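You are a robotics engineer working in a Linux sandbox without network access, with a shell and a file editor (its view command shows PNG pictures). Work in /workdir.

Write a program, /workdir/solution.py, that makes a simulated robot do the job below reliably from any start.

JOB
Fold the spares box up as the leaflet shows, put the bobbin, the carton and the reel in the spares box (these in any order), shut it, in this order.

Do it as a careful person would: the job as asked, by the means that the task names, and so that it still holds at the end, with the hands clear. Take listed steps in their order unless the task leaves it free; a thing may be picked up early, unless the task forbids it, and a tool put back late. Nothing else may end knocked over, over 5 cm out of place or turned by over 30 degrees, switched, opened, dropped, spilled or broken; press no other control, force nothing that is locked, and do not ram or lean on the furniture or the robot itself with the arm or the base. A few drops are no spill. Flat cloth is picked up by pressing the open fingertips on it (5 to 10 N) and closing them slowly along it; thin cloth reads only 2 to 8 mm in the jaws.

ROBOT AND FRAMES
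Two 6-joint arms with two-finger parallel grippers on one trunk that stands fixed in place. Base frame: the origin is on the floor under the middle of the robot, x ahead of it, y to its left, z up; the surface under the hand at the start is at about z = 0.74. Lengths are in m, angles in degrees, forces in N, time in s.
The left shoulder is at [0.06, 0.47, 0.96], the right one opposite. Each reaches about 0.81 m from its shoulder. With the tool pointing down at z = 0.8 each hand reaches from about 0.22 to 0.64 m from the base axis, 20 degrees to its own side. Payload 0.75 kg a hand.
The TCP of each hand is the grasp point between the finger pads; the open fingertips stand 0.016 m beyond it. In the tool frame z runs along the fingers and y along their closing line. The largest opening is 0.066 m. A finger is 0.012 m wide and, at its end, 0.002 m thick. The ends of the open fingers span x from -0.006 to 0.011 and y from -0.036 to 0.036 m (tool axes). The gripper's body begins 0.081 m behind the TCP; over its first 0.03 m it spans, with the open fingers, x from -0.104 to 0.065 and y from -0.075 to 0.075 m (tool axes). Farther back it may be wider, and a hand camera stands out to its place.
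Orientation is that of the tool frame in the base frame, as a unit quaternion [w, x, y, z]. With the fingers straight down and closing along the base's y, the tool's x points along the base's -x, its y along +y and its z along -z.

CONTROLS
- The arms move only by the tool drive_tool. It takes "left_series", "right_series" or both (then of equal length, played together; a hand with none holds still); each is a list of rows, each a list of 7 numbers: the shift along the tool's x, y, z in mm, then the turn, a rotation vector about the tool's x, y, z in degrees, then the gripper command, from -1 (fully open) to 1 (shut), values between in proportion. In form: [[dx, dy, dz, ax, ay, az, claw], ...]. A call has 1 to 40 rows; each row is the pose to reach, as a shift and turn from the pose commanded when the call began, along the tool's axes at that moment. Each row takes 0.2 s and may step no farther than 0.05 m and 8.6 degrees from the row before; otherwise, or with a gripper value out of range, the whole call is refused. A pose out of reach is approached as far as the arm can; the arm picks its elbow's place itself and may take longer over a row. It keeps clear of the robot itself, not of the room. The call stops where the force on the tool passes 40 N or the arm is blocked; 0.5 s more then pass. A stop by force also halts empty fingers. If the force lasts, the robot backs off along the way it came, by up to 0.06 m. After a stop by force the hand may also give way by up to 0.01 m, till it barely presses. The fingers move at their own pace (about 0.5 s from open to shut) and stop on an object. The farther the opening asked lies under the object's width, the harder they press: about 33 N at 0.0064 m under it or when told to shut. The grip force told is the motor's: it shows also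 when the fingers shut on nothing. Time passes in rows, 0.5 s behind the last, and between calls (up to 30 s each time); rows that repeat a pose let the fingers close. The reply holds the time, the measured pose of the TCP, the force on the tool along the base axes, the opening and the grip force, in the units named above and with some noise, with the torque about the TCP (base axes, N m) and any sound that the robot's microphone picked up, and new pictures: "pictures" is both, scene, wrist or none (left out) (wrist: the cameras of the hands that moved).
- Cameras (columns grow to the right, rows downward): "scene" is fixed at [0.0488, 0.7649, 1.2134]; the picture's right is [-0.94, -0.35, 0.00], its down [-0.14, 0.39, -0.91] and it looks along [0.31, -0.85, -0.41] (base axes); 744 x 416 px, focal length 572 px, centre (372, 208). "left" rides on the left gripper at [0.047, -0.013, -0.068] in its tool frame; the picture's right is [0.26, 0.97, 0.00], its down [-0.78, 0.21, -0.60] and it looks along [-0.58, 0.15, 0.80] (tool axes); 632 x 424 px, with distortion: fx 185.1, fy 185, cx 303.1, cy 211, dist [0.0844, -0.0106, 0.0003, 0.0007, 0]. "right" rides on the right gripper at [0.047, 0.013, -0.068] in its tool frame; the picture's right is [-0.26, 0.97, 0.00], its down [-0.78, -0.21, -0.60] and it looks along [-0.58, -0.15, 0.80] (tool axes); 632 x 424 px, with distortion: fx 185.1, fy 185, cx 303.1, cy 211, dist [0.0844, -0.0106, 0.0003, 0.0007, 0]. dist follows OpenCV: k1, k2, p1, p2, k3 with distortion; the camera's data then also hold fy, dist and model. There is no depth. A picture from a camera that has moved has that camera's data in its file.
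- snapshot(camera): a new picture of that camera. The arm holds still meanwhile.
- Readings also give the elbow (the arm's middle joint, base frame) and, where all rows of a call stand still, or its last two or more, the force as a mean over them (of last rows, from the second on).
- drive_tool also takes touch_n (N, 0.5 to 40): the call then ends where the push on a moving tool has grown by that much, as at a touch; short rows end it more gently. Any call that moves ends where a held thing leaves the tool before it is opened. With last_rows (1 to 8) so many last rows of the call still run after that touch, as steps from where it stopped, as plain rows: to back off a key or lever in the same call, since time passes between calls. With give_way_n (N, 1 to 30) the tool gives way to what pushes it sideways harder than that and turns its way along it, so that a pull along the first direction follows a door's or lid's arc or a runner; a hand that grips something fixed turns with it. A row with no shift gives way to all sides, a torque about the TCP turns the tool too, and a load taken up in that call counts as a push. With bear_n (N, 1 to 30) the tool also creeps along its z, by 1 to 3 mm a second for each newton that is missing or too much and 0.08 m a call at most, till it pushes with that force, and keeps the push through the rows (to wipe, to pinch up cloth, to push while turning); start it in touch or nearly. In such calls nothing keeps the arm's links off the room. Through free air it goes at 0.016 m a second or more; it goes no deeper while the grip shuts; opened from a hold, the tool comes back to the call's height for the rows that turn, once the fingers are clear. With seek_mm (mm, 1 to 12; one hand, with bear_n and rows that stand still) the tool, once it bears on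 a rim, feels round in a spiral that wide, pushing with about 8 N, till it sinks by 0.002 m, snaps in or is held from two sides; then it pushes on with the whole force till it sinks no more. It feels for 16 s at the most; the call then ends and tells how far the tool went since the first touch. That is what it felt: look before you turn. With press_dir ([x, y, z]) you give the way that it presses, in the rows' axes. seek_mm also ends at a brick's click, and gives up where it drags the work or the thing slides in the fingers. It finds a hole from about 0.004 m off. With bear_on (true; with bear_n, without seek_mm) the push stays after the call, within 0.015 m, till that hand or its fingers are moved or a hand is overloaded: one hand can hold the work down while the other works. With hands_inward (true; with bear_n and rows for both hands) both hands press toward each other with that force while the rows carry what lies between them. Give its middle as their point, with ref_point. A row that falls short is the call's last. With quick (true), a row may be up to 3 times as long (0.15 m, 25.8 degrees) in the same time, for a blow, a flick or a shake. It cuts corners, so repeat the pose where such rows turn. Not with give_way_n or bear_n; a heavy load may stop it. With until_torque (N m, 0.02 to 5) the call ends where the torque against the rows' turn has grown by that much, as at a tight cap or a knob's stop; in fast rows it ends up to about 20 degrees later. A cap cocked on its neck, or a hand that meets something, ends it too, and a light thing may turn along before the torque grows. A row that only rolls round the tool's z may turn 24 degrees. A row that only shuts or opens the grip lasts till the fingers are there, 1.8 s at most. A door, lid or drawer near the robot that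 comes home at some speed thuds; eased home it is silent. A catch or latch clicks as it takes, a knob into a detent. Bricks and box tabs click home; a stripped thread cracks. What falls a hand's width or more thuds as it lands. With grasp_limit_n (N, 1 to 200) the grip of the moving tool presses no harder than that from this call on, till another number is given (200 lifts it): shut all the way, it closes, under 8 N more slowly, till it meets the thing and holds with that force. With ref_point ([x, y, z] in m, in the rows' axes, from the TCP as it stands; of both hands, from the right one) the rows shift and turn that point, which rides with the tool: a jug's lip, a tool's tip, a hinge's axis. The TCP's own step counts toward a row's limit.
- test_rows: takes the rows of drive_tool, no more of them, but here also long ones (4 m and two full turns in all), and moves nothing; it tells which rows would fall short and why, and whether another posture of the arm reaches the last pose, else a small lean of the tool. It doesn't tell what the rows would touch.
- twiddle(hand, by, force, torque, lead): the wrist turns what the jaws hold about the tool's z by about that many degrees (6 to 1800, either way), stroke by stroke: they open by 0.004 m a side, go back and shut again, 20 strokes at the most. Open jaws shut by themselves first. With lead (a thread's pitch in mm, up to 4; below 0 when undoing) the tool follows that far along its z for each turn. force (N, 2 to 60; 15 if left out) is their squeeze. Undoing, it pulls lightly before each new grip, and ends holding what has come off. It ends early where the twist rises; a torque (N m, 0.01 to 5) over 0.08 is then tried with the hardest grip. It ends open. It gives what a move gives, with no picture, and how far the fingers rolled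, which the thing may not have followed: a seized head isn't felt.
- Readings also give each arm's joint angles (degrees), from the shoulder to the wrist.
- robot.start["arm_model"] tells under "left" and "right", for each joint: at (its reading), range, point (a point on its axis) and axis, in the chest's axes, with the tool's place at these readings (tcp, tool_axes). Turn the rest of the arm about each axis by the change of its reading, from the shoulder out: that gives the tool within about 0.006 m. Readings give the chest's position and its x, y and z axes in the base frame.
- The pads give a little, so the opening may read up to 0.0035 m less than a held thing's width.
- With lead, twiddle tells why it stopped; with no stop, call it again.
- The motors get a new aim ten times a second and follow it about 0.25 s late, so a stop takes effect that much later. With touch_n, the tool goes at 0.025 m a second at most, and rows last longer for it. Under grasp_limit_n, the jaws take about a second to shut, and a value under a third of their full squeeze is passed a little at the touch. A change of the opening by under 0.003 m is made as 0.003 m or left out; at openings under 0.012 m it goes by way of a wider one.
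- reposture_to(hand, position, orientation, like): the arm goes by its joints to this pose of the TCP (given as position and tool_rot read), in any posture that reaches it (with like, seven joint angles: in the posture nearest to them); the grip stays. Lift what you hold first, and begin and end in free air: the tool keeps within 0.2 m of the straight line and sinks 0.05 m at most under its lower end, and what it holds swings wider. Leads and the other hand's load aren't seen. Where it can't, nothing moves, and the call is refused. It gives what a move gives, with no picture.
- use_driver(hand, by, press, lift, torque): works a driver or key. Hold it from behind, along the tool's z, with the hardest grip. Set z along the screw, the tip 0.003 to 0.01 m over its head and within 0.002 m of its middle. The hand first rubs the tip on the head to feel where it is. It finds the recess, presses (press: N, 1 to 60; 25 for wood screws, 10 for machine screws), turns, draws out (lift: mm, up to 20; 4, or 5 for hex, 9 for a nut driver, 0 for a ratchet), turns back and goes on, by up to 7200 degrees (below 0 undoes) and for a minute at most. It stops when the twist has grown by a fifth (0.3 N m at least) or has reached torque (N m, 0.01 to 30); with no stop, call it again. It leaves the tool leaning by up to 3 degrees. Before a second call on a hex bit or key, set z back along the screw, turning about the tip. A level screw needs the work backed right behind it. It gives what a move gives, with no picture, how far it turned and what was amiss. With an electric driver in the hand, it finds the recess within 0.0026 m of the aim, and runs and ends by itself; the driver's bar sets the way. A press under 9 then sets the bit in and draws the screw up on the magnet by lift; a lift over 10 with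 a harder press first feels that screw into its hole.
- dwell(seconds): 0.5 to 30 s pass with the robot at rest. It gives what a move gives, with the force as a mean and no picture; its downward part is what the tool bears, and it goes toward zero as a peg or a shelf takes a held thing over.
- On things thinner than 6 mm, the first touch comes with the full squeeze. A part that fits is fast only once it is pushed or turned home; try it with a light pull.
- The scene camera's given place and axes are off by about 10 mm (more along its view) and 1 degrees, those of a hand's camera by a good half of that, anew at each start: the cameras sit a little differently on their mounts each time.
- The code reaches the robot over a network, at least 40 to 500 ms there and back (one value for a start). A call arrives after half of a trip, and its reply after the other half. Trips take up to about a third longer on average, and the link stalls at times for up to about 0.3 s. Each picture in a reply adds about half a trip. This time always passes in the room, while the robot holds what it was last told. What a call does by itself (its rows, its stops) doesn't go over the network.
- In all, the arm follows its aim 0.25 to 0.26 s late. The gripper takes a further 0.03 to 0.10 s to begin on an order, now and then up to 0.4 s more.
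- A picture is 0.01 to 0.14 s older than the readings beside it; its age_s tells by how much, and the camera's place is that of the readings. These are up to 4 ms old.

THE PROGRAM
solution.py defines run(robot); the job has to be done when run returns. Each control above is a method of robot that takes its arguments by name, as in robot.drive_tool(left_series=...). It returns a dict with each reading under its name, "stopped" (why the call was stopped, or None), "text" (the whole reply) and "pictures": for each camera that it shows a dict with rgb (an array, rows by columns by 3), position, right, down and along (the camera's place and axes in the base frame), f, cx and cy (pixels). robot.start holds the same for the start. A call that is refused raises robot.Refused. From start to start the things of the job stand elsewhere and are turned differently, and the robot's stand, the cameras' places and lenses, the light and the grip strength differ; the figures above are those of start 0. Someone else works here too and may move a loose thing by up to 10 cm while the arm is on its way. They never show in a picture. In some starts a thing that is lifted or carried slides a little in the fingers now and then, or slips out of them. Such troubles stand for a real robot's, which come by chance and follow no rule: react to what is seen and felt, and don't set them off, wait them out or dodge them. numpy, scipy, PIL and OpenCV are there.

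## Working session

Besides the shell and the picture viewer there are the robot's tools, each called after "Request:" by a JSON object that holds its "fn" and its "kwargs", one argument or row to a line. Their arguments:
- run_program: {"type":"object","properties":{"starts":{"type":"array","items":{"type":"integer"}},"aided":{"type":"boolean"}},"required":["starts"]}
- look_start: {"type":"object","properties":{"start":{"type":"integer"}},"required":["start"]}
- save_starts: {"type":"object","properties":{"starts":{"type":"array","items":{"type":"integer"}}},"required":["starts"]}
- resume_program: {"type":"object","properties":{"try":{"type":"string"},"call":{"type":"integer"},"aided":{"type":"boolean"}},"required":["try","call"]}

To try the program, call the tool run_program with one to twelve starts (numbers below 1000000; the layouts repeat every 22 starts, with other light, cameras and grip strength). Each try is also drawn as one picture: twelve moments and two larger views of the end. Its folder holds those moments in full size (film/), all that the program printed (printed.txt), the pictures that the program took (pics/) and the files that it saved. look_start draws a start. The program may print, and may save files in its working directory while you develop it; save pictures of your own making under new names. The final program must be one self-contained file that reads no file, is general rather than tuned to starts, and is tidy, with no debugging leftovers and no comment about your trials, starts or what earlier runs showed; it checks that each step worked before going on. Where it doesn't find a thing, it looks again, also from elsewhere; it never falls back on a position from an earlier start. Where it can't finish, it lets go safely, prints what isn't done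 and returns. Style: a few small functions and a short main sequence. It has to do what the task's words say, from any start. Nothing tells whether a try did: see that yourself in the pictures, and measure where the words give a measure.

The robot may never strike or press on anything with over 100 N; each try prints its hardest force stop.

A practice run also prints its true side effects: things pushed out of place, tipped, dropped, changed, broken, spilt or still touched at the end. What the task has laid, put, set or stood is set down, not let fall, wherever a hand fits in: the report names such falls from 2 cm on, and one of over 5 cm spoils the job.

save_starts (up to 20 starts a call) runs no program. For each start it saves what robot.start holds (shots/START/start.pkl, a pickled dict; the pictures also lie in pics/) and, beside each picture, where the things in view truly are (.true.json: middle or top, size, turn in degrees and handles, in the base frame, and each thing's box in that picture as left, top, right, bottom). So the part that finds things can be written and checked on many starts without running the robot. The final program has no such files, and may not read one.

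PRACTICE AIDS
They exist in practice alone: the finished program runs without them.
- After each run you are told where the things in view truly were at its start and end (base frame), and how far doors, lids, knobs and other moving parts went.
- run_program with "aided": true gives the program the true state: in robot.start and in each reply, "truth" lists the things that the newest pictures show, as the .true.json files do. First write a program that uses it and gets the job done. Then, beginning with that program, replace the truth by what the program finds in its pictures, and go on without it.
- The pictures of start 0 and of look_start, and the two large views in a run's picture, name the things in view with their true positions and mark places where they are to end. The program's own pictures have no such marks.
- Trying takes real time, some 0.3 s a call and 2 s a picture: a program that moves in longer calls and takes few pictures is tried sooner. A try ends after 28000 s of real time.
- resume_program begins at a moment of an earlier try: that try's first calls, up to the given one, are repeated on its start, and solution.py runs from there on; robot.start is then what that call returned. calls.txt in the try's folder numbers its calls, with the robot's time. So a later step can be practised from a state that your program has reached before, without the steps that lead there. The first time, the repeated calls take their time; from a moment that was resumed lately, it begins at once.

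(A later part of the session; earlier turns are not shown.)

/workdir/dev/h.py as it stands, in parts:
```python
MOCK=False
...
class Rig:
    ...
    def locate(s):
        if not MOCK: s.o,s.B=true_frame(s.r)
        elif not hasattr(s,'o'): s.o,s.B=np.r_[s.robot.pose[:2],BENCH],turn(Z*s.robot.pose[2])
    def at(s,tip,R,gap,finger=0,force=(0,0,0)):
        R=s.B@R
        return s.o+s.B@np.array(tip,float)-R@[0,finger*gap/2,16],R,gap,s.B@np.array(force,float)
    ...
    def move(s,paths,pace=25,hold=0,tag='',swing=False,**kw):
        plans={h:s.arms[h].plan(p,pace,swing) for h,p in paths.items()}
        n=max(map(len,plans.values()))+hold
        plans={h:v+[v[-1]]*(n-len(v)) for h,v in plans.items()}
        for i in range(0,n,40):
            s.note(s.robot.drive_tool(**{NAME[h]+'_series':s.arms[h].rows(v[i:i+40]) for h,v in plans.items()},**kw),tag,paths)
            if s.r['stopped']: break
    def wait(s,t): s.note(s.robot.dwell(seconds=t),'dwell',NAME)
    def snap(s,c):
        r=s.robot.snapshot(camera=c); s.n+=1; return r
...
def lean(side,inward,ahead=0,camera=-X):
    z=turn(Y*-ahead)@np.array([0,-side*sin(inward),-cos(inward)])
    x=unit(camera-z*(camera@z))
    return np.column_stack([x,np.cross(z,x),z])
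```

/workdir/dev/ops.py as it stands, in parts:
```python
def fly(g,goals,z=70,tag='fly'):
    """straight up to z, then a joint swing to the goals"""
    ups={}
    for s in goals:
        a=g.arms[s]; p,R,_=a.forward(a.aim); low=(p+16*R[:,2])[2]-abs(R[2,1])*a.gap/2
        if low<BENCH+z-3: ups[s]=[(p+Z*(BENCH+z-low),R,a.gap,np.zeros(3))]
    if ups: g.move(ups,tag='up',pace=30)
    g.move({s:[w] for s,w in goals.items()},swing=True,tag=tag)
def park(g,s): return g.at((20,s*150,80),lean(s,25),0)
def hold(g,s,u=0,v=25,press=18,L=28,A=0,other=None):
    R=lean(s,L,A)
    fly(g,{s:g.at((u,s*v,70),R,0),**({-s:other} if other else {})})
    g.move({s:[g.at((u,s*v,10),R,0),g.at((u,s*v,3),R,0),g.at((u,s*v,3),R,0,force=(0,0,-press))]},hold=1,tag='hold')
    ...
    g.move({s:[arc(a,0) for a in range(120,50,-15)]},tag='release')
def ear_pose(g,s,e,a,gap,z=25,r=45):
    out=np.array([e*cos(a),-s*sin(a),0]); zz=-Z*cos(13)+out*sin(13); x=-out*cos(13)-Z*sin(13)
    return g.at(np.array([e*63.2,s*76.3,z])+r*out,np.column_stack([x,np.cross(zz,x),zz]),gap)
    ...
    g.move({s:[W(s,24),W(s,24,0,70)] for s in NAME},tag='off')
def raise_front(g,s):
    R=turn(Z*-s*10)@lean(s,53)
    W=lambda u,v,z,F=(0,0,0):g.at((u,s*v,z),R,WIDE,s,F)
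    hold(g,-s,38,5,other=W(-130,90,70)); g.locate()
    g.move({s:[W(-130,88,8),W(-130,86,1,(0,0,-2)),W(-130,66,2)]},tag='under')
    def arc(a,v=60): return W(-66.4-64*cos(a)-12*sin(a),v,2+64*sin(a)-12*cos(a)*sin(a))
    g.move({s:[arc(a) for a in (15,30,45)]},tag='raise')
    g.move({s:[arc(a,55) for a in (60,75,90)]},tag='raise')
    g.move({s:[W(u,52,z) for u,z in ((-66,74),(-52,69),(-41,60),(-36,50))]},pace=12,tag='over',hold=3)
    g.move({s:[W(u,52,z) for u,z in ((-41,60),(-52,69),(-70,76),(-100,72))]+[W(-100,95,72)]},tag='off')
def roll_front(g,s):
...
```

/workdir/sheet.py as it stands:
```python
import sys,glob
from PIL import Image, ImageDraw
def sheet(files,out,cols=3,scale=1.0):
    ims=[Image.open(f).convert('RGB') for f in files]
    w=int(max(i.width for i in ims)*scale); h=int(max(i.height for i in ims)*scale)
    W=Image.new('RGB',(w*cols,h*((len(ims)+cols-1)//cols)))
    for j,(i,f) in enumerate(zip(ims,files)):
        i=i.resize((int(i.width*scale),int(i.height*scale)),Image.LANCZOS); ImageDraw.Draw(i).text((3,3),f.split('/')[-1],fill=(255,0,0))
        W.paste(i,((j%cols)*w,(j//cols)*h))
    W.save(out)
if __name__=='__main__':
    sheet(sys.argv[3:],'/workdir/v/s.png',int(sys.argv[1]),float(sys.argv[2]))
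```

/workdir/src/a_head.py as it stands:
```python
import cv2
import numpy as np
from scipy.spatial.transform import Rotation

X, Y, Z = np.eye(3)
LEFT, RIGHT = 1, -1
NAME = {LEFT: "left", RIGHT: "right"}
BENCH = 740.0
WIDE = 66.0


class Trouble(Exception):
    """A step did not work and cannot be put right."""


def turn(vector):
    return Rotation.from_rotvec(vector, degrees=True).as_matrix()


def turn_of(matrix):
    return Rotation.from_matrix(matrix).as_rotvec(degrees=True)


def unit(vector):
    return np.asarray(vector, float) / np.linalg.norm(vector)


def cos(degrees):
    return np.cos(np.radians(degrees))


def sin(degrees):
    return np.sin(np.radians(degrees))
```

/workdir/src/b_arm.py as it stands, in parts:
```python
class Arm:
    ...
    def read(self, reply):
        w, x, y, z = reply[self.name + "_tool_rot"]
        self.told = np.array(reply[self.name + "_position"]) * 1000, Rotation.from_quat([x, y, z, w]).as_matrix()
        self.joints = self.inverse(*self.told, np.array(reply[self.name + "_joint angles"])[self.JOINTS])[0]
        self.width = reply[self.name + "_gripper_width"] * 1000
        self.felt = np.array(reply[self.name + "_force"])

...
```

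View /workdir/runs/019_start20/film.png

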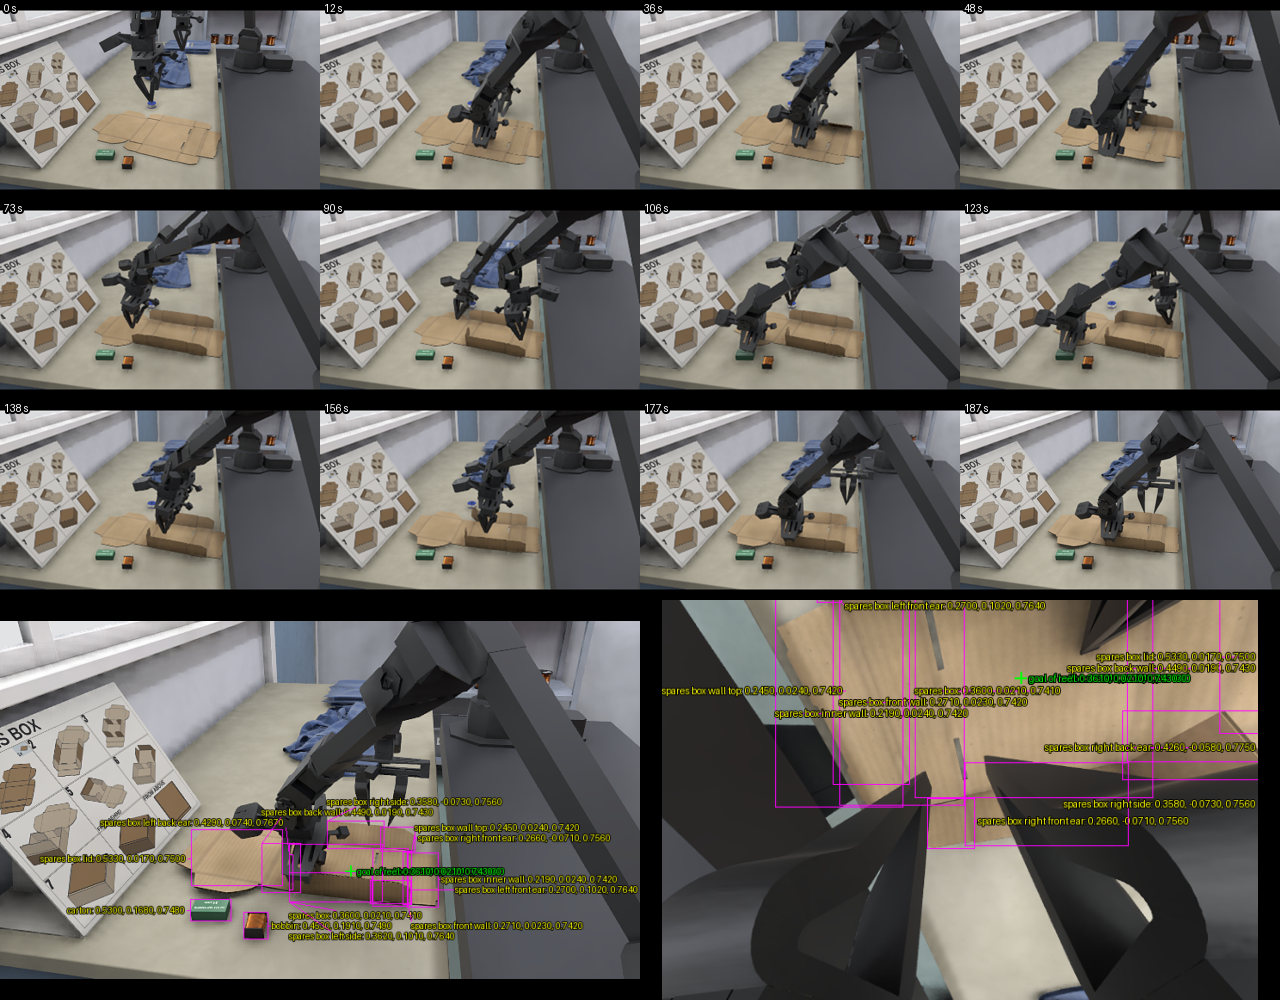

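```bash
cd /workdir && python3 - <<'E'
s=open('dev/ops.py').read()
a=s.index('def ear_pose'); b=s.index('def raise_front')
s=s[:a]+'''def ear_pose(g,s,e,a,gap,z=25,shift=0,r=45):
    out=np.array([e*cos(a),-s*sin(a),0]); zz=-Z*cos(13)+out*sin(13); x=-out*cos(13)-Z*sin(13)
    return g.at(np.array([e*63.2,s*(76.3+shift),z])+r*out,np.column_stack([x,np.cross(zz,x),zz]),gap)
def ears(g,s,top=158,which=(1,-1)):
    if len(which)>1: hold(g,-s,160,60,L=35,A=10,other=ear_pose(g,s,1,0,54,70,6))
    for e in which:
        g.locate()
        W=lambda *a:ear_pose(g,s,e,*a)
        if e<0: fly(g,{s:W(0,54,70,6)})
        g.move({s:[W(0,54,25,6),W(0,0)]},hold=1,tag='grip')
        g.move({s:[W(a,0) for a in np.linspace(0,top,24)[1:]]},hold=5,tag='ear')
        g.move({s:[W(a,0) for a in np.linspace(top,100,9)[1:]]+[W(90,30),W(90,30,70)]},tag='ear off')
def tilt(g,o,yaw):
    def W(s,gap,a=0,z=24,v=76.3):
        pivot=np.array([66.5*np.sign(a),0,1.5]); T=turn(Y*a)
        return g.at(pivot+T@(np.array([0,s*v,z])-pivot),T@lean(s,0,10),gap)
    fly(g,{s:park(g,s) for s in NAME}); g.locate()
    fly(g,{s:W(s,50,0,70,83) for s in NAME})
    g.move({s:[W(s,50,0,24,83),W(s,0)] for s in NAME},hold=1,tag='grip')
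    for top in (-36,30):
        g.move({s:[W(s,0,a) for a in np.linspace(0,top,7)[1:]] for s in NAME},hold=1,tag='tilt')
        g.move({s:[W(s,0,a) for a in np.linspace(top,0,7)[1:]] for s in NAME},tag='level')
    g.o,g.B=o,turn(Z*yaw)
    g.move({s:[W(s,0)] for s in NAME},pace=10,hold=1,tag='carry')
    g.move({s:[W(s,36,0,24,80),W(s,36,0,70,82)] for s in NAME},tag='off')
'''+s[b:]
open('dev/ops.py','w').write(s)
E
cat > dev/e10.py <<'E'
RESUME='019_start20'
def run(robot):
    g=Rig(robot)
    y=g.o[1]
    ears(g,LEFT,which=(-1,)); ears(g,RIGHT)
    tilt(g,np.array([365,y,BENCH]),0); g.locate()
    s=RIGHT
    raise_front(g,s)
    roll_front(g,s)
E
./mk src/a_head.py src/b_arm.py dev/h.py dev/ops.py dev/e10.py
```

```text
(no output)
```

Request:
{"fn": "resume_program", "kwargs": {
  "try": "019_start20",
  "call": 31,
  "aided": true
}}

```text
start 20: the program ran to its end; ended at 189 s after 38 calls; force stops 0; side effects: spares is still touched; picture: runs/020_start20/film.png
truly, at the start (base frame, m): spares box middle [0.359, 0.026, 0.741], turned -101.0 degrees; bobbin middle [0.453, 0.191, 0.749], turned -82.0 degrees; spares box inside top [0.361, 0.025, 0.743], turned -101.0 degrees; carton middle [0.53, 0.168, 0.748], turned 8.0 degrees; reel middle [0.463, -0.172, 0.749], turned -161.0 degrees; spares box left side middle [0.378, 0.123, 0.741], turned to -0.0 degrees (shut 90.0, open 0.0); spares box left front ear middle [0.288, 0.14, 0.741], turned to -0.0 degrees (shut 90.0, open 0.0); spares box left back ear middle [0.465, 0.106, 0.741], turned to 0.0 degrees (shut 90.0, open 0.0); spares box right side middle [0.341, -0.072, 0.741], turned to -0.0 degrees (shut 90.0, open 0.0); spares box front wall middle [0.272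, 0.042, 0.741], turned to -0.0 degrees (shut 90.0, open 0.0); spares box right back ear middle [0.428, -0.088, 0.741], turned to 0.0 degrees (shut 90.0, open 0.0); spares box back wall middle [0.447, 0.009, 0.741], turned to -0.0 degrees (shut 90.0, open 0.0); spares box right front ear middle [0.251, -0.055, 0.741], turned to -0.0 degrees (shut 90.0, open 0.0); spares box wall top middle [0.246, 0.047, 0.741], turned to -0.0 degrees (shut 90.0, open 0.0); spares box left lid wing middle [0.549, 0.08, 0.741], turned to 0.0 degrees (shut 90.0, open 0.0); spares box inner wall middle [0.221, 0.052, 0.741], turned to 0.0 degrees (shut 90.0, open 0.0)
truly, at the end (base frame, m): spares box middle [0.367, 0.029, 0.741], turned -91.0 degrees; bobbin middle [0.453, 0.191, 0.749], turned -82.0 degrees; spares box inside top [0.369, 0.029, 0.743], turned -91.0 degrees; carton middle [0.53, 0.168, 0.748], turned 8.0 degrees; reel middle [0.463, -0.172, 0.749], turned -161.0 degrees; spares box left back ear middle [0.436, 0.083, 0.767], turned to 78.9 degrees (shut 90.0, open 0.0); spares box back wall middle [0.456, 0.028, 0.744], turned to 7.3 degrees (shut 90.0, open 0.0); spares box right front ear middle [0.3, -0.023, 0.769], turned to 83.7 degrees (shut 90.0, open 0.0); spares box right back ear middle [0.433, -0.027, 0.768], turned to 81.8 degrees (shut 90.0, open 0.0); spares box left side middle [0.368, 0.109, 0.764], turned to 82.0 degrees (shut 90.0, open 0.0); spares box right side middle [0.366, -0.051, 0.764], turned to 80.2 degrees (shut 90.0, open 0.0); spares box front wall middle [0.278, 0.03, 0.742], turned to -0.1 degrees (shut 90.0, open 0.0); spares box wall top middle [0.252, 0.03, 0.742], turned to 0.0 degrees (shut 90.0, open 0.0); spares box left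 front ear middle [0.301, 0.081, 0.768], turned to 82.4 degrees (shut 90.0, open 0.0); spares box inner wall middle [0.226, 0.03, 0.742], turned to 0.3 degrees (shut 90.0, open 0.0); spares box lid middle [0.539, 0.027, 0.754], turned to -0.4 degrees (shut 90.0, open 0.0)
truly, parts that move: spares box left side turns from 90 (shut) to 0 (open) degrees: -0 at the start, -0 to 137.4 on the way, 82 at the end; spares box left front ear turns from 90 (shut) to 0 (open) degrees: -0 at the start, -6.1 to 152.6 on the way, 82.4 at the end; spares box left back ear turns from 90 (shut) to 0 (open) degrees: 0 at the start, -6.1 to 149.9 on the way, 78.9 at the end; spares box right side turns from 90 (shut) to 0 (open) degrees: -0 at the start, -0 to 135.1 on the way, 80.2 at the end; spares box front wall turns from 90 (shut) to 0 (open) degrees: -0 at the start, -1.1 to 33.8 on the way, -0.1 at the end; spares box right back ear turns from 90 (shut) to 0 (open) degrees: 0 at the start, -1.6 to 151.6 on the way, 81.8 at the end; spares box back wall turns from 90 (shut) to 0 (open) degrees: -0 at the start, -2.7 to 28.8 on the way, 7.3 at the end; spares box right front ear turns from 90 (shut) to 0 (open) degrees: -0 at the start, -1.6 to 154.6 on the way, 83.7 at the end
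32 fly l e=[ 0  0 -1] F=[ 4 -5 -4] w=54 LS=80 LBE=79 
33 grip l e=[1 0 0] F=[-7  9  5] w=2 box [0 2] -0 tilt0 LFE=2 LS=90 
34 ear l e=[-3 -2  1] F=[ 1 -2 -3] w=2 box [0 2] -0 tilt0 LFE=153 LS=88 
35 ear off l e=[ 4  0 -1] F=[ 0  1 -4] w=30 LFE=83 LS=82 
36 up r e=[-2 -5 -9] F=[ 1  1 -3] w=0 box [-4 -1] -1 tilt0  
37 fly l e=[ 1 -2  0] F=[-9  3  1] w=0 r e=[0 1 0] F=[-5 -7  0] w=54 box [-3 -1] -1 tilt0 RS=80 
38 hold l e=[ 2 -1  1] F=[ 1  3 20] w=0 box [-3 -1] -1 tilt0  
39 grip r e=[ 0  1 -1] F=[-5 -9  2] w=2 RS=90 
40 ear r e=[ 6  1 -1] F=[-2 -3  2] w=2 RBE=152 RS=87 
41 ear off r e=[ 1  1 -3] F=[-1 -1 -4] w=30 RBE=82 RS=80 
42 fly r e=[ 0  0 -3] F=[ 2  6 -3] w=54  
43 grip r e=[0 0 0] F=[-3 -9  3] w=2 RS=90 
44 ear r e=[1 2 4] F=[-1 -6 -1] w=2 box [ 0 -1] 0 tilt1 RFE=155 RS=88 lid=2 BW=-2 
45 ear off r e=[ 1  1 -1] F=[ 0  0 -4] w=30 box [ 0 -2] 0 tilt0 RFE=84 lid=0 RS=81 BW=0 
46 up l e=[-2  1 -5] F=[ 2 -2 -3] w=0 box [-5 -1] 1 tilt0  
47 fly l e=[ 0 -1 -3] F=[ 5 -3 -3] w=0 r e=[-1 -1  1] F=[ 3  5 -3] w=0 box [-4 -1] 1 tilt0  
48 fly l e=[ 1 -2  0] F=[-4  5  0] w=50 r e=[2 2 2] F=[-2 -7  0] w=50  
49 grip l e=[ 1 -2  1] F=[-4  6  2] w=2 r e=[2 1 1] F=[-3 -7  2] w=2 LS=90 RS=90 
50 tilt l e=[ 2 -2  2] F=[ 0 -2  4] w=2 r e=[1 2 2] F=[1 2 4] w=2 box [-11  -1] 0 tilt35 FW=34 WT=2 
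51 level l e=[ 2 -1  2] F=[-5  6  3] w=2 r e=[3 2 2] F=[-4 -7  7] w=2 box [1 0] 0 tilt1 FW=13 
52 tilt l e=[2 1 2] F=[-8  7  5] w=2 r e=[3 0 1] F=[ -5 -10   1] w=2 box [10  0] -0 tilt31 LS=88 LBE=81 BW=29 FW=-1 WT=-1 
53 level l e=[-1 -1  1] F=[ 5 -6 -1] w=2 r e=[1 1 2] F=[ 4  8 -1] w=2 LS=90 LBE=79 FW=17 BW=8 WT=6 IW=5 
54 carry l e=[ 1 -1  1] F=[-6  7  4] w=2 r e=[1 2 1] F=[-4 -8  3] w=2 FW=1 WT=0 IW=1 
55 off l e=[ 1 -3 -1] F=[-1  2 -4] w=36 r e=[ 1  2 -1] F=[ 0 -1 -3] w=36 LS=82 RS=81 
56 fly l e=[ 0 -3  1] F=[-4  4  1] w=0 r e=[0 0 2] F=[ 3  4 -4] w=66  
57 hold l e=[ 0 -1  0] F=[ 1  1 21] w=0  
58 under r e=[0 0 2] F=[-2 -4  2] w=66  
59 raise r e=[1 1 1] F=[-1 -1 -4] w=66  
60 raise r e=[2 2 4] F=[-3 -3  1] w=66  
61 over r e=[1 0 1] F=[-5 -4  3] w=66  
62 off r e=[3 1 1] F=[ 4  4 -3] w=66  
63 up r e=[4 1 2] F=[ 1  1 -3] w=66  
64 fly r e=[1 2 1] F=[-3 -6  0] w=0  
65 push r e=[ 1 -1 -1] F=[2 1 2] w=45  
66 roll r e=[ 0  0 -2] F=[1 1 2] w=48  
67 roll r e=[1 2 1] F=[1 1 2] w=24  
68 pinch r e=[ 1 -1 -2] F=[2 0 4] w=2 RFE=89 
69 off r e=[ 1  0 -1] F=[-1 -1 -3] w=30 RFE=84
```

View /workdir/runs/020_start20/film.png

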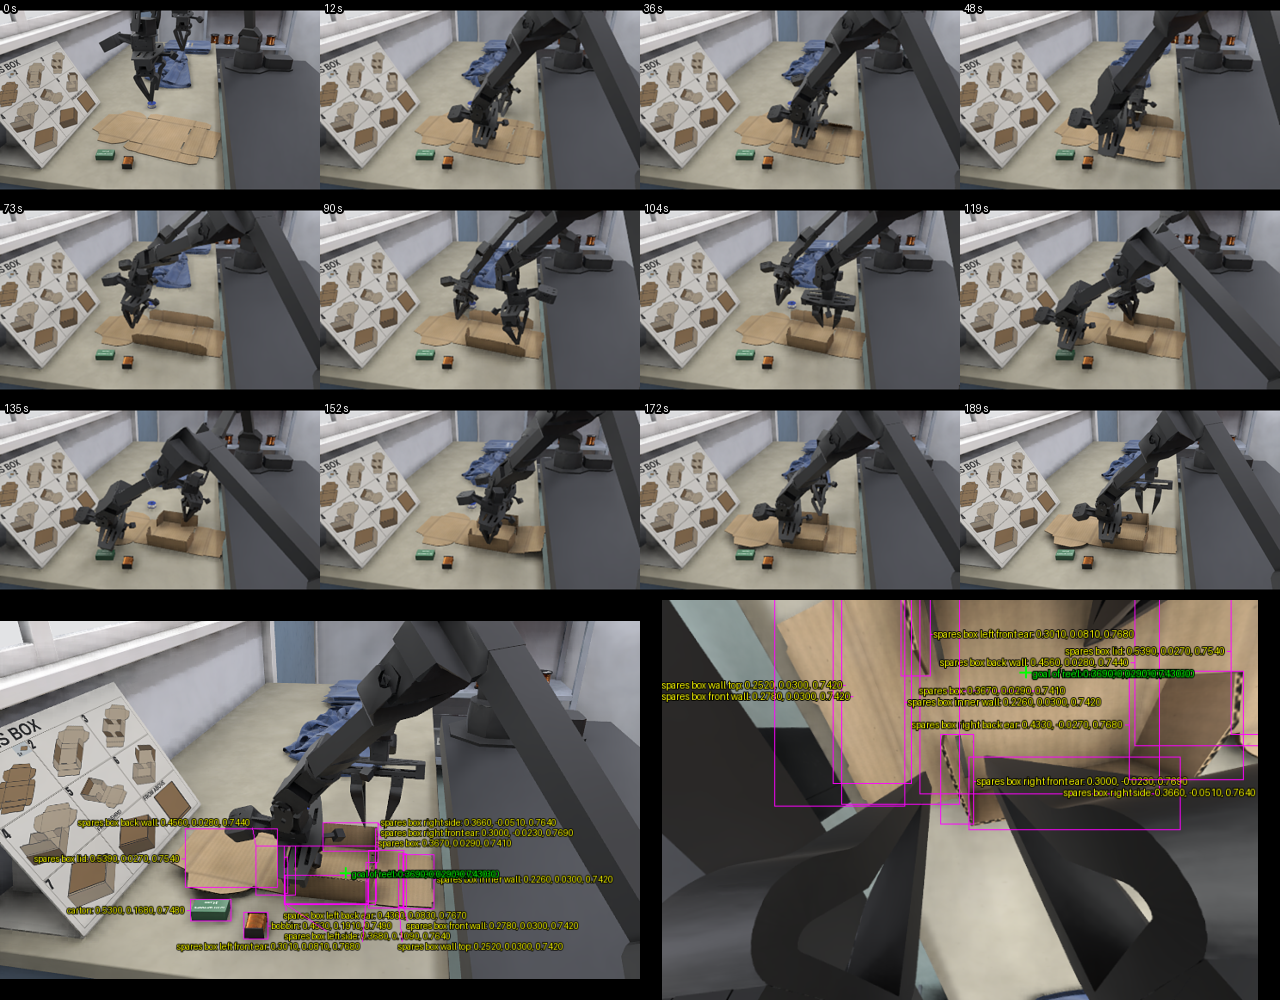

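```bash
cd /workdir; ls runs/020_start20/film; tail -42 runs/020_start20/calls.txt | cut -c1-150 | head -30
```

```text
00_0s.png
01_12s.png
02_36s.png
03_48s.png
04_73s.png
05_90s.png
06_104s.png
07_119s.png
08_135s.png
09_152s.png
10_172s.png
11_189s.png
28 75.8 s drive_tool
29 78.1 s drive_tool
30 84.0 s drive_tool
31 86.8 s drive_tool
32 90.1 s drive_tool
33 92.0 s drive_tool
34 98.2 s drive_tool
35 102.9 s drive_tool
36 104.2 s drive_tool
37 108.2 s drive_tool
38 110.4 s drive_tool
39 112.3 s drive_tool
40 118.5 s drive_tool
41 123.2 s drive_tool
42 126.5 s drive_tool
43 128.3 s drive_tool
44 134.6 s drive_tool
45 139.3 s drive_tool
46 140.6 s drive_tool
47 143.8 s drive_tool
48 145.7 s drive_tool
49 147.6 s drive_tool
50 149.6 s drive_tool
51 151.5 s drive_tool
52 153.6 s drive_tool
53 155.5 s drive_tool
54 157.1 s drive_tool
55 158.6 s drive_tool
56 162.3 s drive_tool
57 164.6 s drive_tool
```

```bash
cd /workdir && cat > dev/e10.py <<'E'
RESUME='020_start20'
def run(robot):
    g=Rig(robot)
    def W(s,gap,a=0,z=24,v=76.3):
        pivot=np.array([66.5*np.sign(a),0,1.5]); T=turn(Y*a)
        return g.at(pivot+T@(np.array([0,s*v,z])-pivot),T@lean(s,0,10),gap)
    g.o,g.B=np.array([365,g.o[1],BENCH]),np.eye(3)
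    g.move({s:[W(s,0)] for s in NAME},pace=10,hold=1,tag='carry')
    for top in (-36,-55):
        g.move({s:[W(s,0,a) for a in np.linspace(0,top,10)[1:]] for s in NAME},hold=1,tag='tilt')
        g.move({s:[W(s,0,a) for a in np.linspace(top,0,10)[1:]] for s in NAME},tag='level')
        g.wait(3)
    g.move({s:[W(s,36,0,24,80),W(s,36,0,70,82)] for s in NAME},tag='off')
    s=RIGHT
    raise_front(g,s); g.snap('right'); g.snap('left')
    roll_front(g,s)
E
./mk src/a_head.py src/b_arm.py dev/h.py dev/ops.py dev/e10.py
```

```text
(no output)
```

Request:
{"fn": "resume_program", "kwargs": {
  "try": "020_start20",
  "call": 49,
  "aided": true
}}

```text
start 20: the program ran to its end; ended at 198 s after 24 calls; force stops 0; side effects: spares is still touched; spares inner is still touched; picture: runs/021_start20/film.png
truly, at the start (base frame, m): spares box middle [0.359, 0.026, 0.741], turned -101.0 degrees; bobbin middle [0.453, 0.191, 0.749], turned -82.0 degrees; spares box inside top [0.361, 0.025, 0.743], turned -101.0 degrees; carton middle [0.53, 0.168, 0.748], turned 8.0 degrees; reel middle [0.463, -0.172, 0.749], turned -161.0 degrees; spares box left side middle [0.378, 0.123, 0.741], turned to -0.0 degrees (shut 90.0, open 0.0); spares box left front ear middle [0.288, 0.14, 0.741], turned to -0.0 degrees (shut 90.0, open 0.0); spares box left back ear middle [0.465, 0.106, 0.741], turned to 0.0 degrees (shut 90.0, open 0.0); spares box right side middle [0.341, -0.072, 0.741], turned to -0.0 degrees (shut 90.0, open 0.0); spares box front wall middle [0.272, 0.042, 0.741], turned to -0.0 degrees (shut 90.0, open 0.0); spares box right back ear middle [0.428, -0.088, 0.741], turned to 0.0 degrees (shut 90.0, open 0.0); spares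 box back wall middle [0.447, 0.009, 0.741], turned to -0.0 degrees (shut 90.0, open 0.0); spares box right front ear middle [0.251, -0.055, 0.741], turned to -0.0 degrees (shut 90.0, open 0.0); spares box wall top middle [0.246, 0.047, 0.741], turned to -0.0 degrees (shut 90.0, open 0.0); spares box left lid wing middle [0.549, 0.08, 0.741], turned to 0.0 degrees (shut 90.0, open 0.0); spares box inner wall middle [0.221, 0.052, 0.741], turned to 0.0 degrees (shut 90.0, open 0.0)
truly, at the end (base frame, m): spares box middle [0.366, 0.028, 0.741], turned -91.0 degrees; bobbin middle [0.453, 0.191, 0.749], turned -82.0 degrees; spares box inside top [0.368, 0.028, 0.743], turned -91.0 degrees; carton middle [0.53, 0.168, 0.748], turned 8.0 degrees; reel middle [0.463, -0.172, 0.749], turned -161.0 degrees; spares box inner wall middle [0.289, 0.029, 0.806], turned to 6.7 degrees (shut 90.0, open 0.0); spares box left back ear middle [0.435, 0.082, 0.767], turned to 78.9 degrees (shut 90.0, open 0.0); spares box back wall middle [0.456, 0.027, 0.741], turned to 0.2 degrees (shut 90.0, open 0.0); spares box right front ear middle [0.3, -0.023, 0.768], turned to 84.6 degrees (shut 90.0, open 0.0); spares box wall top middle [0.278, 0.029, 0.783], turned to 50.5 degrees (shut 90.0, open 0.0); spares box right back ear middle [0.433, -0.028, 0.768], turned to 81.9 degrees (shut 90.0, open 0.0); spares box left side middle [0.367, 0.108, 0.764], turned to 81.9 degrees (shut 90.0, open 0.0); spares box front wall middle [0.288, 0.029, 0.761], turned to 58.8 degrees (shut 90.0, open 0.0); spares box right side middle [0.366, -0.052, 0.764], turned to 80.6 degrees (shut 90.0, open 0.0); spares box left front ear middle [0.3, 0.08, 0.768], turned to 83.0 degrees (shut 90.0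, open 0.0); spares box lid middle [0.54, 0.026, 0.742], turned to -0.1 degrees (shut 90.0, open 0.0)
truly, parts that move: spares box left side turns from 90 (shut) to 0 (open) degrees: -0 at the start, -0 to 91.7 on the way, 81.9 at the end; spares box left front ear turns from 90 (shut) to 0 (open) degrees: -0 at the start, -0.7 to 152.6 on the way, 83 at the end; spares box left back ear turns from 90 (shut) to 0 (open) degrees: 0 at the start, 0 to 79.3 on the way, 78.9 at the end; spares box right side turns from 90 (shut) to 0 (open) degrees: -0 at the start, -0 to 91.7 on the way, 80.6 at the end; spares box front wall turns from 90 (shut) to 0 (open) degrees: -0 at the start, -0 to 104.1 on the way, 58.8 at the end; spares box right back ear turns from 90 (shut) to 0 (open) degrees: 0 at the start, -1.3 to 151.6 on the way, 81.9 at the end; spares box back wall turns from 90 (shut) to 0 (open) degrees: -0 at the start, -1.8 to 2.1 on the way, 0.2 at the end; spares box right front ear turns from 90 (shut) to 0 (open) degrees: -0 at the start, -1.3 to 154.6 on the way, 84.6 at the end
50 carry l e=[ 1 -1  1] F=[-5  5  1] w=2 r e=[2 1 1] F=[-4 -6  1] w=2 LS=90 RS=90 RFE=84 LFE=83 RBE=82 LBE=79 
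51 tilt l e=[ 1 -2  2] F=[ 1 -2  3] w=2 r e=[0 1 2] F=[2 3 3] w=2 box [-12  -2] -0 tilt35 FW=34 WT=2 
52 level l e=[ 0 -1  2] F=[-6  6  4] w=2 r e=[1 1 2] F=[-4 -7  2] w=2 box [-1  0] -0 tilt1 FW=13 
53 dwell l e=[ 1 -1  2] F=[-4  7  3] w=2 r e=[2 1 2] F=[-3 -6  2] w=2 box [0 0] 0 tilt1  
54 tilt l e=[ 1 -3  2] F=[ 0 -3  3] w=2 r e=[-1  0  2] F=[1 0 2] w=2 box [-28  -3] -0 tilt54 RFE=87 LFE=87 FW=52 
55 level l e=[ 0 -1  3] F=[-6  7  3] w=2 r e=[1 1 3] F=[-6 -8  4] w=2 box [-1  0] -0 tilt2 RFE=84 LFE=83 FW=20 BW=2 
56 dwell l e=[ 1 -1  3] F=[-3  6  2] w=2 r e=[3 2 3] F=[-5 -7  4] w=2 box [0 0] -0 tilt2  
57 off l e=[ 1 -3 -1] F=[-1  0 -4] w=36 r e=[ 1  1 -1] F=[ 0 -1 -3] w=36 LS=82 RS=81 BW=0 
58 fly l e=[ 0 -3  1] F=[-4  5  2] w=0 r e=[1 0 2] F=[ 3  3 -4] w=66  
59 hold l e=[ 1 -1  0] F=[-4  5 22] w=0  
60 under r e=[-1  0  2] F=[-2 -4  3] w=66  
61 raise r e=[ 1 -3 -5] F=[-1 -1 -7] w=66 FW=47 
62 raise r e=[ 1 -2 -3] F=[-5 -5  0] w=66 IW=3 WT=4 RFE=90 LS=80 FW=90 LFE=90 
63 over r e=[-3  2  4] F=[-8 -6  6] w=66 IW=10 WT=47 RFE=147 LS=69 FW=104 RS=70 LFE=143 
64 off r e=[2 0 1] F=[ 3  4 -4] w=66 RFE=85 IW=2 RS=68 WT=21 LFE=83 FW=53 
67 up r e=[3 1 1] F=[-1  1 -4] w=66  
68 fly r e=[1 1 2] F=[-3 -6  1] w=0  
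69 push r e=[3 2 8] F=[ 1  1 10] w=46 RFE=122 IW=12 WT=49 FW=98 LS=72 RS=72 LFE=122 
70 roll r e=[ 8  2 19] F=[ -2 -11  24] w=48 RFE=129 WT=51 IW=18 LS=75 RS=75 LFE=128 
71 roll r e=[13  4 27] F=[ -4 -17  31] w=24 RFE=132 WT=58 RS=78 LS=78 LFE=132 
72 pinch r e=[20  4 28] F=[ 7 -5 28] w=0 RFE=128 IW=12 WT=87 FW=86 RS=92 LS=92 LFE=128 
73 off r e=[ 1  0 -2] F=[ 0 -1 -3] w=30 IW=7 RFE=85 WT=51 LS=82 FW=59 RS=81 LFE=83
```

```bash
cd /workdir && python3 - <<'E'
s=open('dev/ops.py').read()
a=s.index('def raise_front')
s=s[:a]+'''def wall_pose(g,s,gap,a=0,z=24,v=76.3,F=(0,0,0)):
    pivot=np.array([66.5*np.sign(a),0,1.5]); T=turn(Y*a)
    return g.at(pivot+T@(np.array([0,s*v,z])-pivot),T@lean(s,0,10),gap,force=F)
def raise_front(g,s):
    R=turn(Z*-s*10)@lean(s,53)
    W=lambda u,v,z,F=(0,0,0):g.at((u,s*v,z),R,WIDE,s,F)
    g.locate()
    fly(g,{s:W(-130,95,70)})
    g.move({s:[W(-130,92,8),W(-130,88,3),W(-130,64,4)]},tag='under')
    def arc(a,v=60): return W(-66.4-68*cos(a)-12*sin(a),v,2+68*sin(a)-12*cos(a)*sin(a))
    g.move({s:[arc(a) for a in (15,30,45)]},tag='raise')
    g.move({s:[arc(a,55) for a in (60,75,90)]},tag='raise')
    g.move({s:[W(u,50,z) for u,z in ((-66,74),(-52,71))]},pace=12,tag='over')
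    g.move({s:[W(u,50,z) for u,z in ((-41,62),(-34,50))]},pace=12,tag='over',hold=3)
    g.move({s:[W(u,50,z) for u,z in ((-41,62),(-52,71),(-70,76),(-100,72),(-125,65))]+[W(-125,95,65)]},tag='off')
def roll_front(g,s,v=30):
    def W(u,z,gap,tilt=20):
        R=lean(s,12,tilt,-s*Y)
        return g.at((u,s*v,z),R,gap,int(np.sign(R[0,1])))
    g.locate()
    fly(g,{s:W(-125,105,24)},z=105)
    g.move({s:[W(-125,70,24),W(-100,76,30),W(-72,80,40)]},pace=12,tag='push')
    g.move({s:[W(-48,76,52),W(-37,64,56)]},pace=10,tag='push')
    g.move({s:[W(-32,52,52),W(-31,49,39)]},pace=8,tag='roll',hold=1)
    g.move({s:[W(-31,40,39),W(-33,32,36,14)]},pace=8,tag='roll',hold=1)
    g.move({s:[W(-37,26,31,7),W(-45,23,23,0)]},pace=8,tag='roll',hold=1)
    g.move({s:[W(-54,22,14,0),W(-63.4,22,0,0)]},pace=8,tag='pinch',hold=2)
    g.move({s:[W(-48,22,30,0),W(-48,70,30,0)]},tag='off')
'''
open('dev/ops.py','w').write(s)
E
cat > dev/e10.py <<'E'
RESUME='020_start20'
def run(robot):
    g=Rig(robot)
    W=lambda *a,**k:wall_pose(g,*a,**k)
    if MOCK: fly(g,{s:W(s,0) for s in NAME})
    g.o,g.B=np.array([365,g.o[1],BENCH]),np.eye(3)
    g.move({s:[W(s,0)] for s in NAME},pace=10,hold=1,tag='carry')
    top=-52
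    g.move({s:[W(s,0,a) for a in np.linspace(0,top,10)[1:]] for s in NAME},hold=1,tag='tilt')
    g.move({s:[W(s,0,a) for a in np.linspace(top,0,10)[1:]]+[W(s,0,z=22)] for s in NAME},tag='level')
    s=RIGHT
    g.move({s:[W(s,36,0,24,80),W(s,36,0,70,82)]},tag='off')
    raise_front(g,s); g.snap('right'); g.snap('left')
    roll_front(g,s); g.snap('right'); g.snap('left')
E
./mk src/a_head.py src/b_arm.py dev/h.py dev/ops.py dev/e10.py; python3 dev/mock.py "[(334,18,0)]"
```

```text
== (334, 18, 0)
7 under [-1]  trunk=8
8 raise [-1]  trunk=5
IK! posture right [  77.   24.  100.  -25.   41. -179.]
16 fly [-1]  IK-1:35 IK-1:36 trunk=-12 roll=179
IK! right [  77.   25.  101.  -26.   40. -177.]
IK! right [  77.   27.  101.  -27.   38. -176.]
IK! right [  77.   28.  102.  -28.   37. -175.]
IK! right [  75.   28.  101.  -27.   37. -177.]
IK! right [  74.   28.  100.  -26.   37. -179.]
IK! right [  72.   29.   99.  -25.   37. -181.]
IK! right [  71.   29.   98.  -24.   37. -184.]
17 push [-1]  IK-1:0 IK-1:1 IK-1:2 IK-1:3 IK-1:4 IK-1:5 IK-1:6 trunk=7 roll=184
IK! right [  70.   30.   97.  -24.   37. -185.]
IK! right [  69.   31.   97.  -24.   36. -186.]
IK! right [  68.   32.   96.  -24.   35. -186.]
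IK! right [  68.   33.   96.  -24.   35. -187.]
18 push [-1]  IK-1:0 IK-1:1 IK-1:2 IK-1:3 roll=187
IK! right [  67.   34.   96.  -24.   34. -187.]
IK! right [  67.   34.   95.  -24.   33. -187.]
IK! right [  66.   35.   95.  -24.   33. -188.]
19 roll [-1]  IK-1:0 IK-1:1 IK-1:2 IK-1:3 hh=13 roll=188
IK! right [  66.   36.   95.  -24.   33. -188.]
IK! right [  66.   36.   95.  -25.   32. -187.]
IK! right [  64.   37.   92.  -12.   34. -199.]
20 roll [-1]  IK-1:0 IK-1:1 IK-1:2 IK-1:3 hh=3 roll=199
IK! right [  61.   39.   89.   -0.   38. -209.]
IK! right [  59.   40.   86.    9.   44. -217.]
21 roll [-1]  IK-1:0 IK-1:1 IK-1:2 hh=2 roll=217
IK! right [  59.   40.   86.    9.   44. -217.]
IK! right [  60.   40.   87.    9.   43. -216.]
22 pinch [-1]  IK-1:0 IK-1:1 IK-1:2 IK-1:3 hh=1 roll=217
IK! right [  60.   40.   87.    9.   43. -216.]
IK! right [  60.   40.   87.    9.   43. -216.]
IK! right [  60.   37.   86.    8.   46. -216.]
IK! right [  60.   35.   86.    8.   50. -215.]
23 off [-1]  IK-1:0 IK-1:1 IK-1:2 IK-1:3 hh=2 roll=216
time 45
```

Request:
{"fn": "resume_program", "kwargs": {
  "try": "020_start20",
  "call": 49,
  "aided": true
}}

```text
start 20: the program crashed; ended at 174 s after 15 calls; force stops 0; side effects: spares left side is still touched; picture: runs/022_start20/film.png
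truly, at the start (base frame, m): spares box middle [0.359, 0.026, 0.741], turned -101.0 degrees; bobbin middle [0.453, 0.191, 0.749], turned -82.0 degrees; spares box inside top [0.361, 0.025, 0.743], turned -101.0 degrees; carton middle [0.53, 0.168, 0.748], turned 8.0 degrees; reel middle [0.463, -0.172, 0.749], turned -161.0 degrees; spares box left side middle [0.378, 0.123, 0.741], turned to -0.0 degrees (shut 90.0, open 0.0); spares box left front ear middle [0.288, 0.14, 0.741], turned to -0.0 degrees (shut 90.0, open 0.0); spares box left back ear middle [0.465, 0.106, 0.741], turned to 0.0 degrees (shut 90.0, open 0.0); spares box right side middle [0.341, -0.072, 0.741], turned to -0.0 degrees (shut 90.0, open 0.0); spares box front wall middle [0.272, 0.042, 0.741], turned to -0.0 degrees (shut 90.0, open 0.0); spares box right back ear middle [0.428, -0.088, 0.741], turned to 0.0 degrees (shut 90.0, open 0.0); spares box back wall middle [0.447, 0.009, 0.741], turned to -0.0 degrees (shut 90.0, open 0.0); spares box right front ear middle [0.251, -0.055, 0.741], turned to -0.0 degrees (shut 90.0, open 0.0); spares box wall top middle [0.246, 0.047, 0.741], turned to -0.0 degrees (shut 90.0, open 0.0); spares box left lid wing middle [0.549, 0.08, 0.741], turned to 0.0 degrees (shut 90.0, open 0.0); spares box inner wall middle [0.221, 0.052, 0.741], turned to 0.0 degrees (shut 90.0, open 0.0)
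truly, at the end (base frame, m): spares box middle [0.371, 0.03, 0.741], turned -89.0 degrees; bobbin middle [0.453, 0.191, 0.749], turned -82.0 degrees; spares box inside top [0.373, 0.03, 0.743], turned -89.0 degrees; carton middle [0.529, 0.184, 0.748], turned 13.0 degrees; reel middle [0.463, -0.172, 0.749], turned -161.0 degrees; spares box left side middle [0.37, 0.106, 0.764], turned to 90.2 degrees (shut 90.0, open 0.0); spares box left front ear middle [0.306, 0.077, 0.764], turned to 87.1 degrees (shut 90.0, open 0.0); spares box left back ear middle [0.438, 0.082, 0.764], turned to 78.9 degrees (shut 90.0, open 0.0); spares box front wall middle [0.289, 0.029, 0.758], turned to 47.9 degrees (shut 90.0, open 0.0); spares box inner wall middle [0.259, 0.028, 0.8], turned to 1.4 degrees (shut 90.0, open 0.0); spares box wall top middle [0.272, 0.029, 0.778], turned to 9.1 degrees (shut 90.0, open 0.0); spares box back wall middle [0.46, 0.031, 0.742], turned to 0.0 degrees (shut 90.0, open 0.0); spares box right front ear middle [0.305, -0.024, 0.769], turned to 83.7 degrees (shut 90.0, open 0.0); spares box right back ear middle [0.438, -0.025, 0.768], turned to 81.9 degrees (shut 90.0, open 0.0); spares box right side middle [0.372, -0.051, 0.764], turned to 79.4 degrees (shut 90.0, open 0.0); spares box left lid wing middle [0.546, 0.12, 0.742], turned to 1.2 degrees (shut 90.0, open 0.0)
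truly, parts that move: spares box left side turns from 90 (shut) to 0 (open) degrees: -0 at the start, -0 to 92 on the way, 90.2 at the end; spares box left front ear turns from 90 (shut) to 0 (open) degrees: -0 at the start, -0 to 116.6 on the way, 87.1 at the end; spares box left back ear turns from 90 (shut) to 0 (open) degrees: 0 at the start, 0 to 78.9 on the way, 78.9 at the end; spares box right side turns from 90 (shut) to 0 (open) degrees: -0 at the start, -0 to 90.1 on the way, 79.4 at the end; spares box front wall turns from 90 (shut) to 0 (open) degrees: -0 at the start, -0 to 91.8 on the way, 47.9 at the end; spares box right back ear turns from 90 (shut) to 0 (open) degrees: 0 at the start, 0 to 82 on the way, 81.9 at the end; spares box back wall turns from 90 (shut) to 0 (open) degrees: -0 at the start, -0.9 to 1.8 on the way, 0 at the end; spares box right front ear turns from 90 (shut) to 0 (open) degrees: -0 at the start, -0 to 98.2 on the way, 83.7 at the end
 -5  0] w=66 box [5 0] 1 tilt5 RFE=87 FW=81 
58 over r e=[-5 -4 -4] F=[-11 -13   2] w=66 box [16  7] 4 tilt4 IW=-4 RFE=90 LFE=90 WT=-1 FW=90 
59 over r e=[-2 -3  3] F=[-15 -21  15] w=66 box [24 13] 7 tilt0 LFE=117 IW=5 RFE=98 WT=24 FW=92 RS=79 BW=0 
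60 off r e=[2 3 1] F=[ 3  4 -4] w=66 box [6 3] 1 tilt0 LS=90 LFE=87 IW=1 RFE=84 WT=9 FW=48 
63 up r e=[2 2 2] F=[ 0  0 -4] w=66  
IK! posture right [ 76.  26.  97. -24.  42. 179.]
time_s: 173.7
left_position: [0.368, 0.1026, 0.7809]
left_tool_rot: [0.094, 0.003, 0.996, 0.0]
left_force: [-0.6, 4.5, 4.3]
left_moment: [0.1, 0.0, -0.03]
left_gripper_width: 0.0019
left_grasp_force: 33.4
left_joint angles: [53.6, 36.0, 0.0, 93.5, -12.2, 44.7, 61.5]
left_elbow: [0.1931, 0.2889, 1.1679]
right_position: [0.1973, -0.0527, 0.8585]
right_tool_rot: [-0.196, 0.185, 0.935, 0.23]
right_force: [-0.2, -5.8, 6.2]
right_moment: [-0.07, -0.03, 0.01]
right_gripper_width: 0.0486
right_grasp_force: 0.1
right_joint angles: [58.6, 18.4, 0.0, 114.4, 51.1, 40.3, 42.7]
right_elbow: [0.1389, -0.3411, 1.2259]
right hand out of reach, approached as far as the arm can: row 8 (row 8: the arm would meet the robot's body; short by 0.006 m and 6.0 degrees)
right joints allow a turn about the tool's z of: [130.0, -210.0]
chest position: [-0.0001, -0.0002, 0.9598]
chest axes: [[1.0, 0.0, 0.0], [0.0, 1.0, 0.0], [0.0, 0.0, 1.0]]
Traceback (most recent call last):
  File "solution.py", line 324, in run
    roll_front(g,s); g.snap('right'); g.snap('left')
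    ~~~~~~~~~~^^^^^
  File "solution.py", line 303, in roll_front
    fly(g,{s:W(-125,105,24)},z=105)
    ~~~^^^^^^^^^^^^^^^^^^^^^^^^^^^^
  File "solution.py", line 226, in fly
    g.move({s:[w] for s,w in goals.items()},swing=True,tag=tag)
    ~~~~~~^^^^^^^^^^^^^^^^^^^^^^^^^^^^^^^^^^^^^^^^^^^^^^^^^^^^^
  File "solution.py", line 209, in move
    s.note(s.robot.drive_tool(**{NAME[h]+'_series':s.arms[h].rows(v[i:i+40]) for h,v in plans.items()},**kw),tag,paths)
    ~~~~~~^^^^^^^^^^^^^^^^^^^^^^^^^^^^^^^^^^^^^^^^^^^^^^^^^^^^^^^^^^^^^^^^^^^^^^^^^^^^^^^^^^^^^^^^^^^^^^^^^^^^^^^^^^^^^
  File "solution.py", line 183, in note
    if 'out of reach' in r['text']: print(r['text']); raise Exception('short')
                                                      ^^^^^^^^^^^^^^^^^^^^^^^^
Exception: short
```

```bash
cd /workdir; head -14 runs/022_start20/printed.txt; python3 sheet.py 2 1.2 $(ls runs/022_start20/pics/*.png | tail -2) runs/022_start20/film/08* runs/022_start20/film/09*
```

```text
50 carry l e=[ 1 -2  1] F=[-5  5  1] w=2 r e=[2 0 1] F=[-4 -5  1] w=2 LS=90 RS=90 RFE=84 LFE=83 RBE=82 LBE=79 
51 tilt l e=[ 1 -2  1] F=[ 1 -4  3] w=2 r e=[0 1 1] F=[1 3 3] w=2 box [-24  -2] -1 tilt51 RFE=87 LFE=87 FW=50 WT=2 
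52 level l e=[ 1 -1  4] F=[-7  8  6] w=2 r e=[1 1 4] F=[-6 -9  5] w=2 box [-1  0] -0 tilt1 RFE=84 LFE=83 FW=20 
53 off r e=[ 1  1 -2] F=[ 0  0 -4] w=36 box [ 0 -1] 0 tilt1 RS=81 
54 fly r e=[0 0 1] F=[ 3  4 -4] w=66 box [ 1 -1] -0 tilt1  
55 under r e=[0 0 2] F=[-3 -3  4] w=66 box [ 1 -1] 0 tilt1  
56 raise r e=[ 1 -1 -1] F=[-1 -1 -6] w=66 box [ 1 -1] 0 tilt3 LS=92 LFE=88 FW=40 BW=2 
57 raise r e=[-1 -1 -1] F=[-6 -5  0] w=66 box [5 0] 1 tilt5 RFE=87 FW=81 
58 over r e=[-5 -4 -4] F=[-11 -13   2] w=66 box [16  7] 4 tilt4 IW=-4 RFE=90 LFE=90 WT=-1 FW=90 
59 over r e=[-2 -3  3] F=[-15 -21  15] w=66 box [24 13] 7 tilt0 LFE=117 IW=5 RFE=98 WT=24 FW=92 RS=79 BW=0 
60 off r e=[2 3 1] F=[ 3  4 -4] w=66 box [6 3] 1 tilt0 LS=90 LFE=87 IW=1 RFE=84 WT=9 FW=48 
63 up r e=[2 2 2] F=[ 0  0 -4] w=66  
IK! posture right [ 76.  26.  97. -24.  42. 179.]
time_s: 173.7
```

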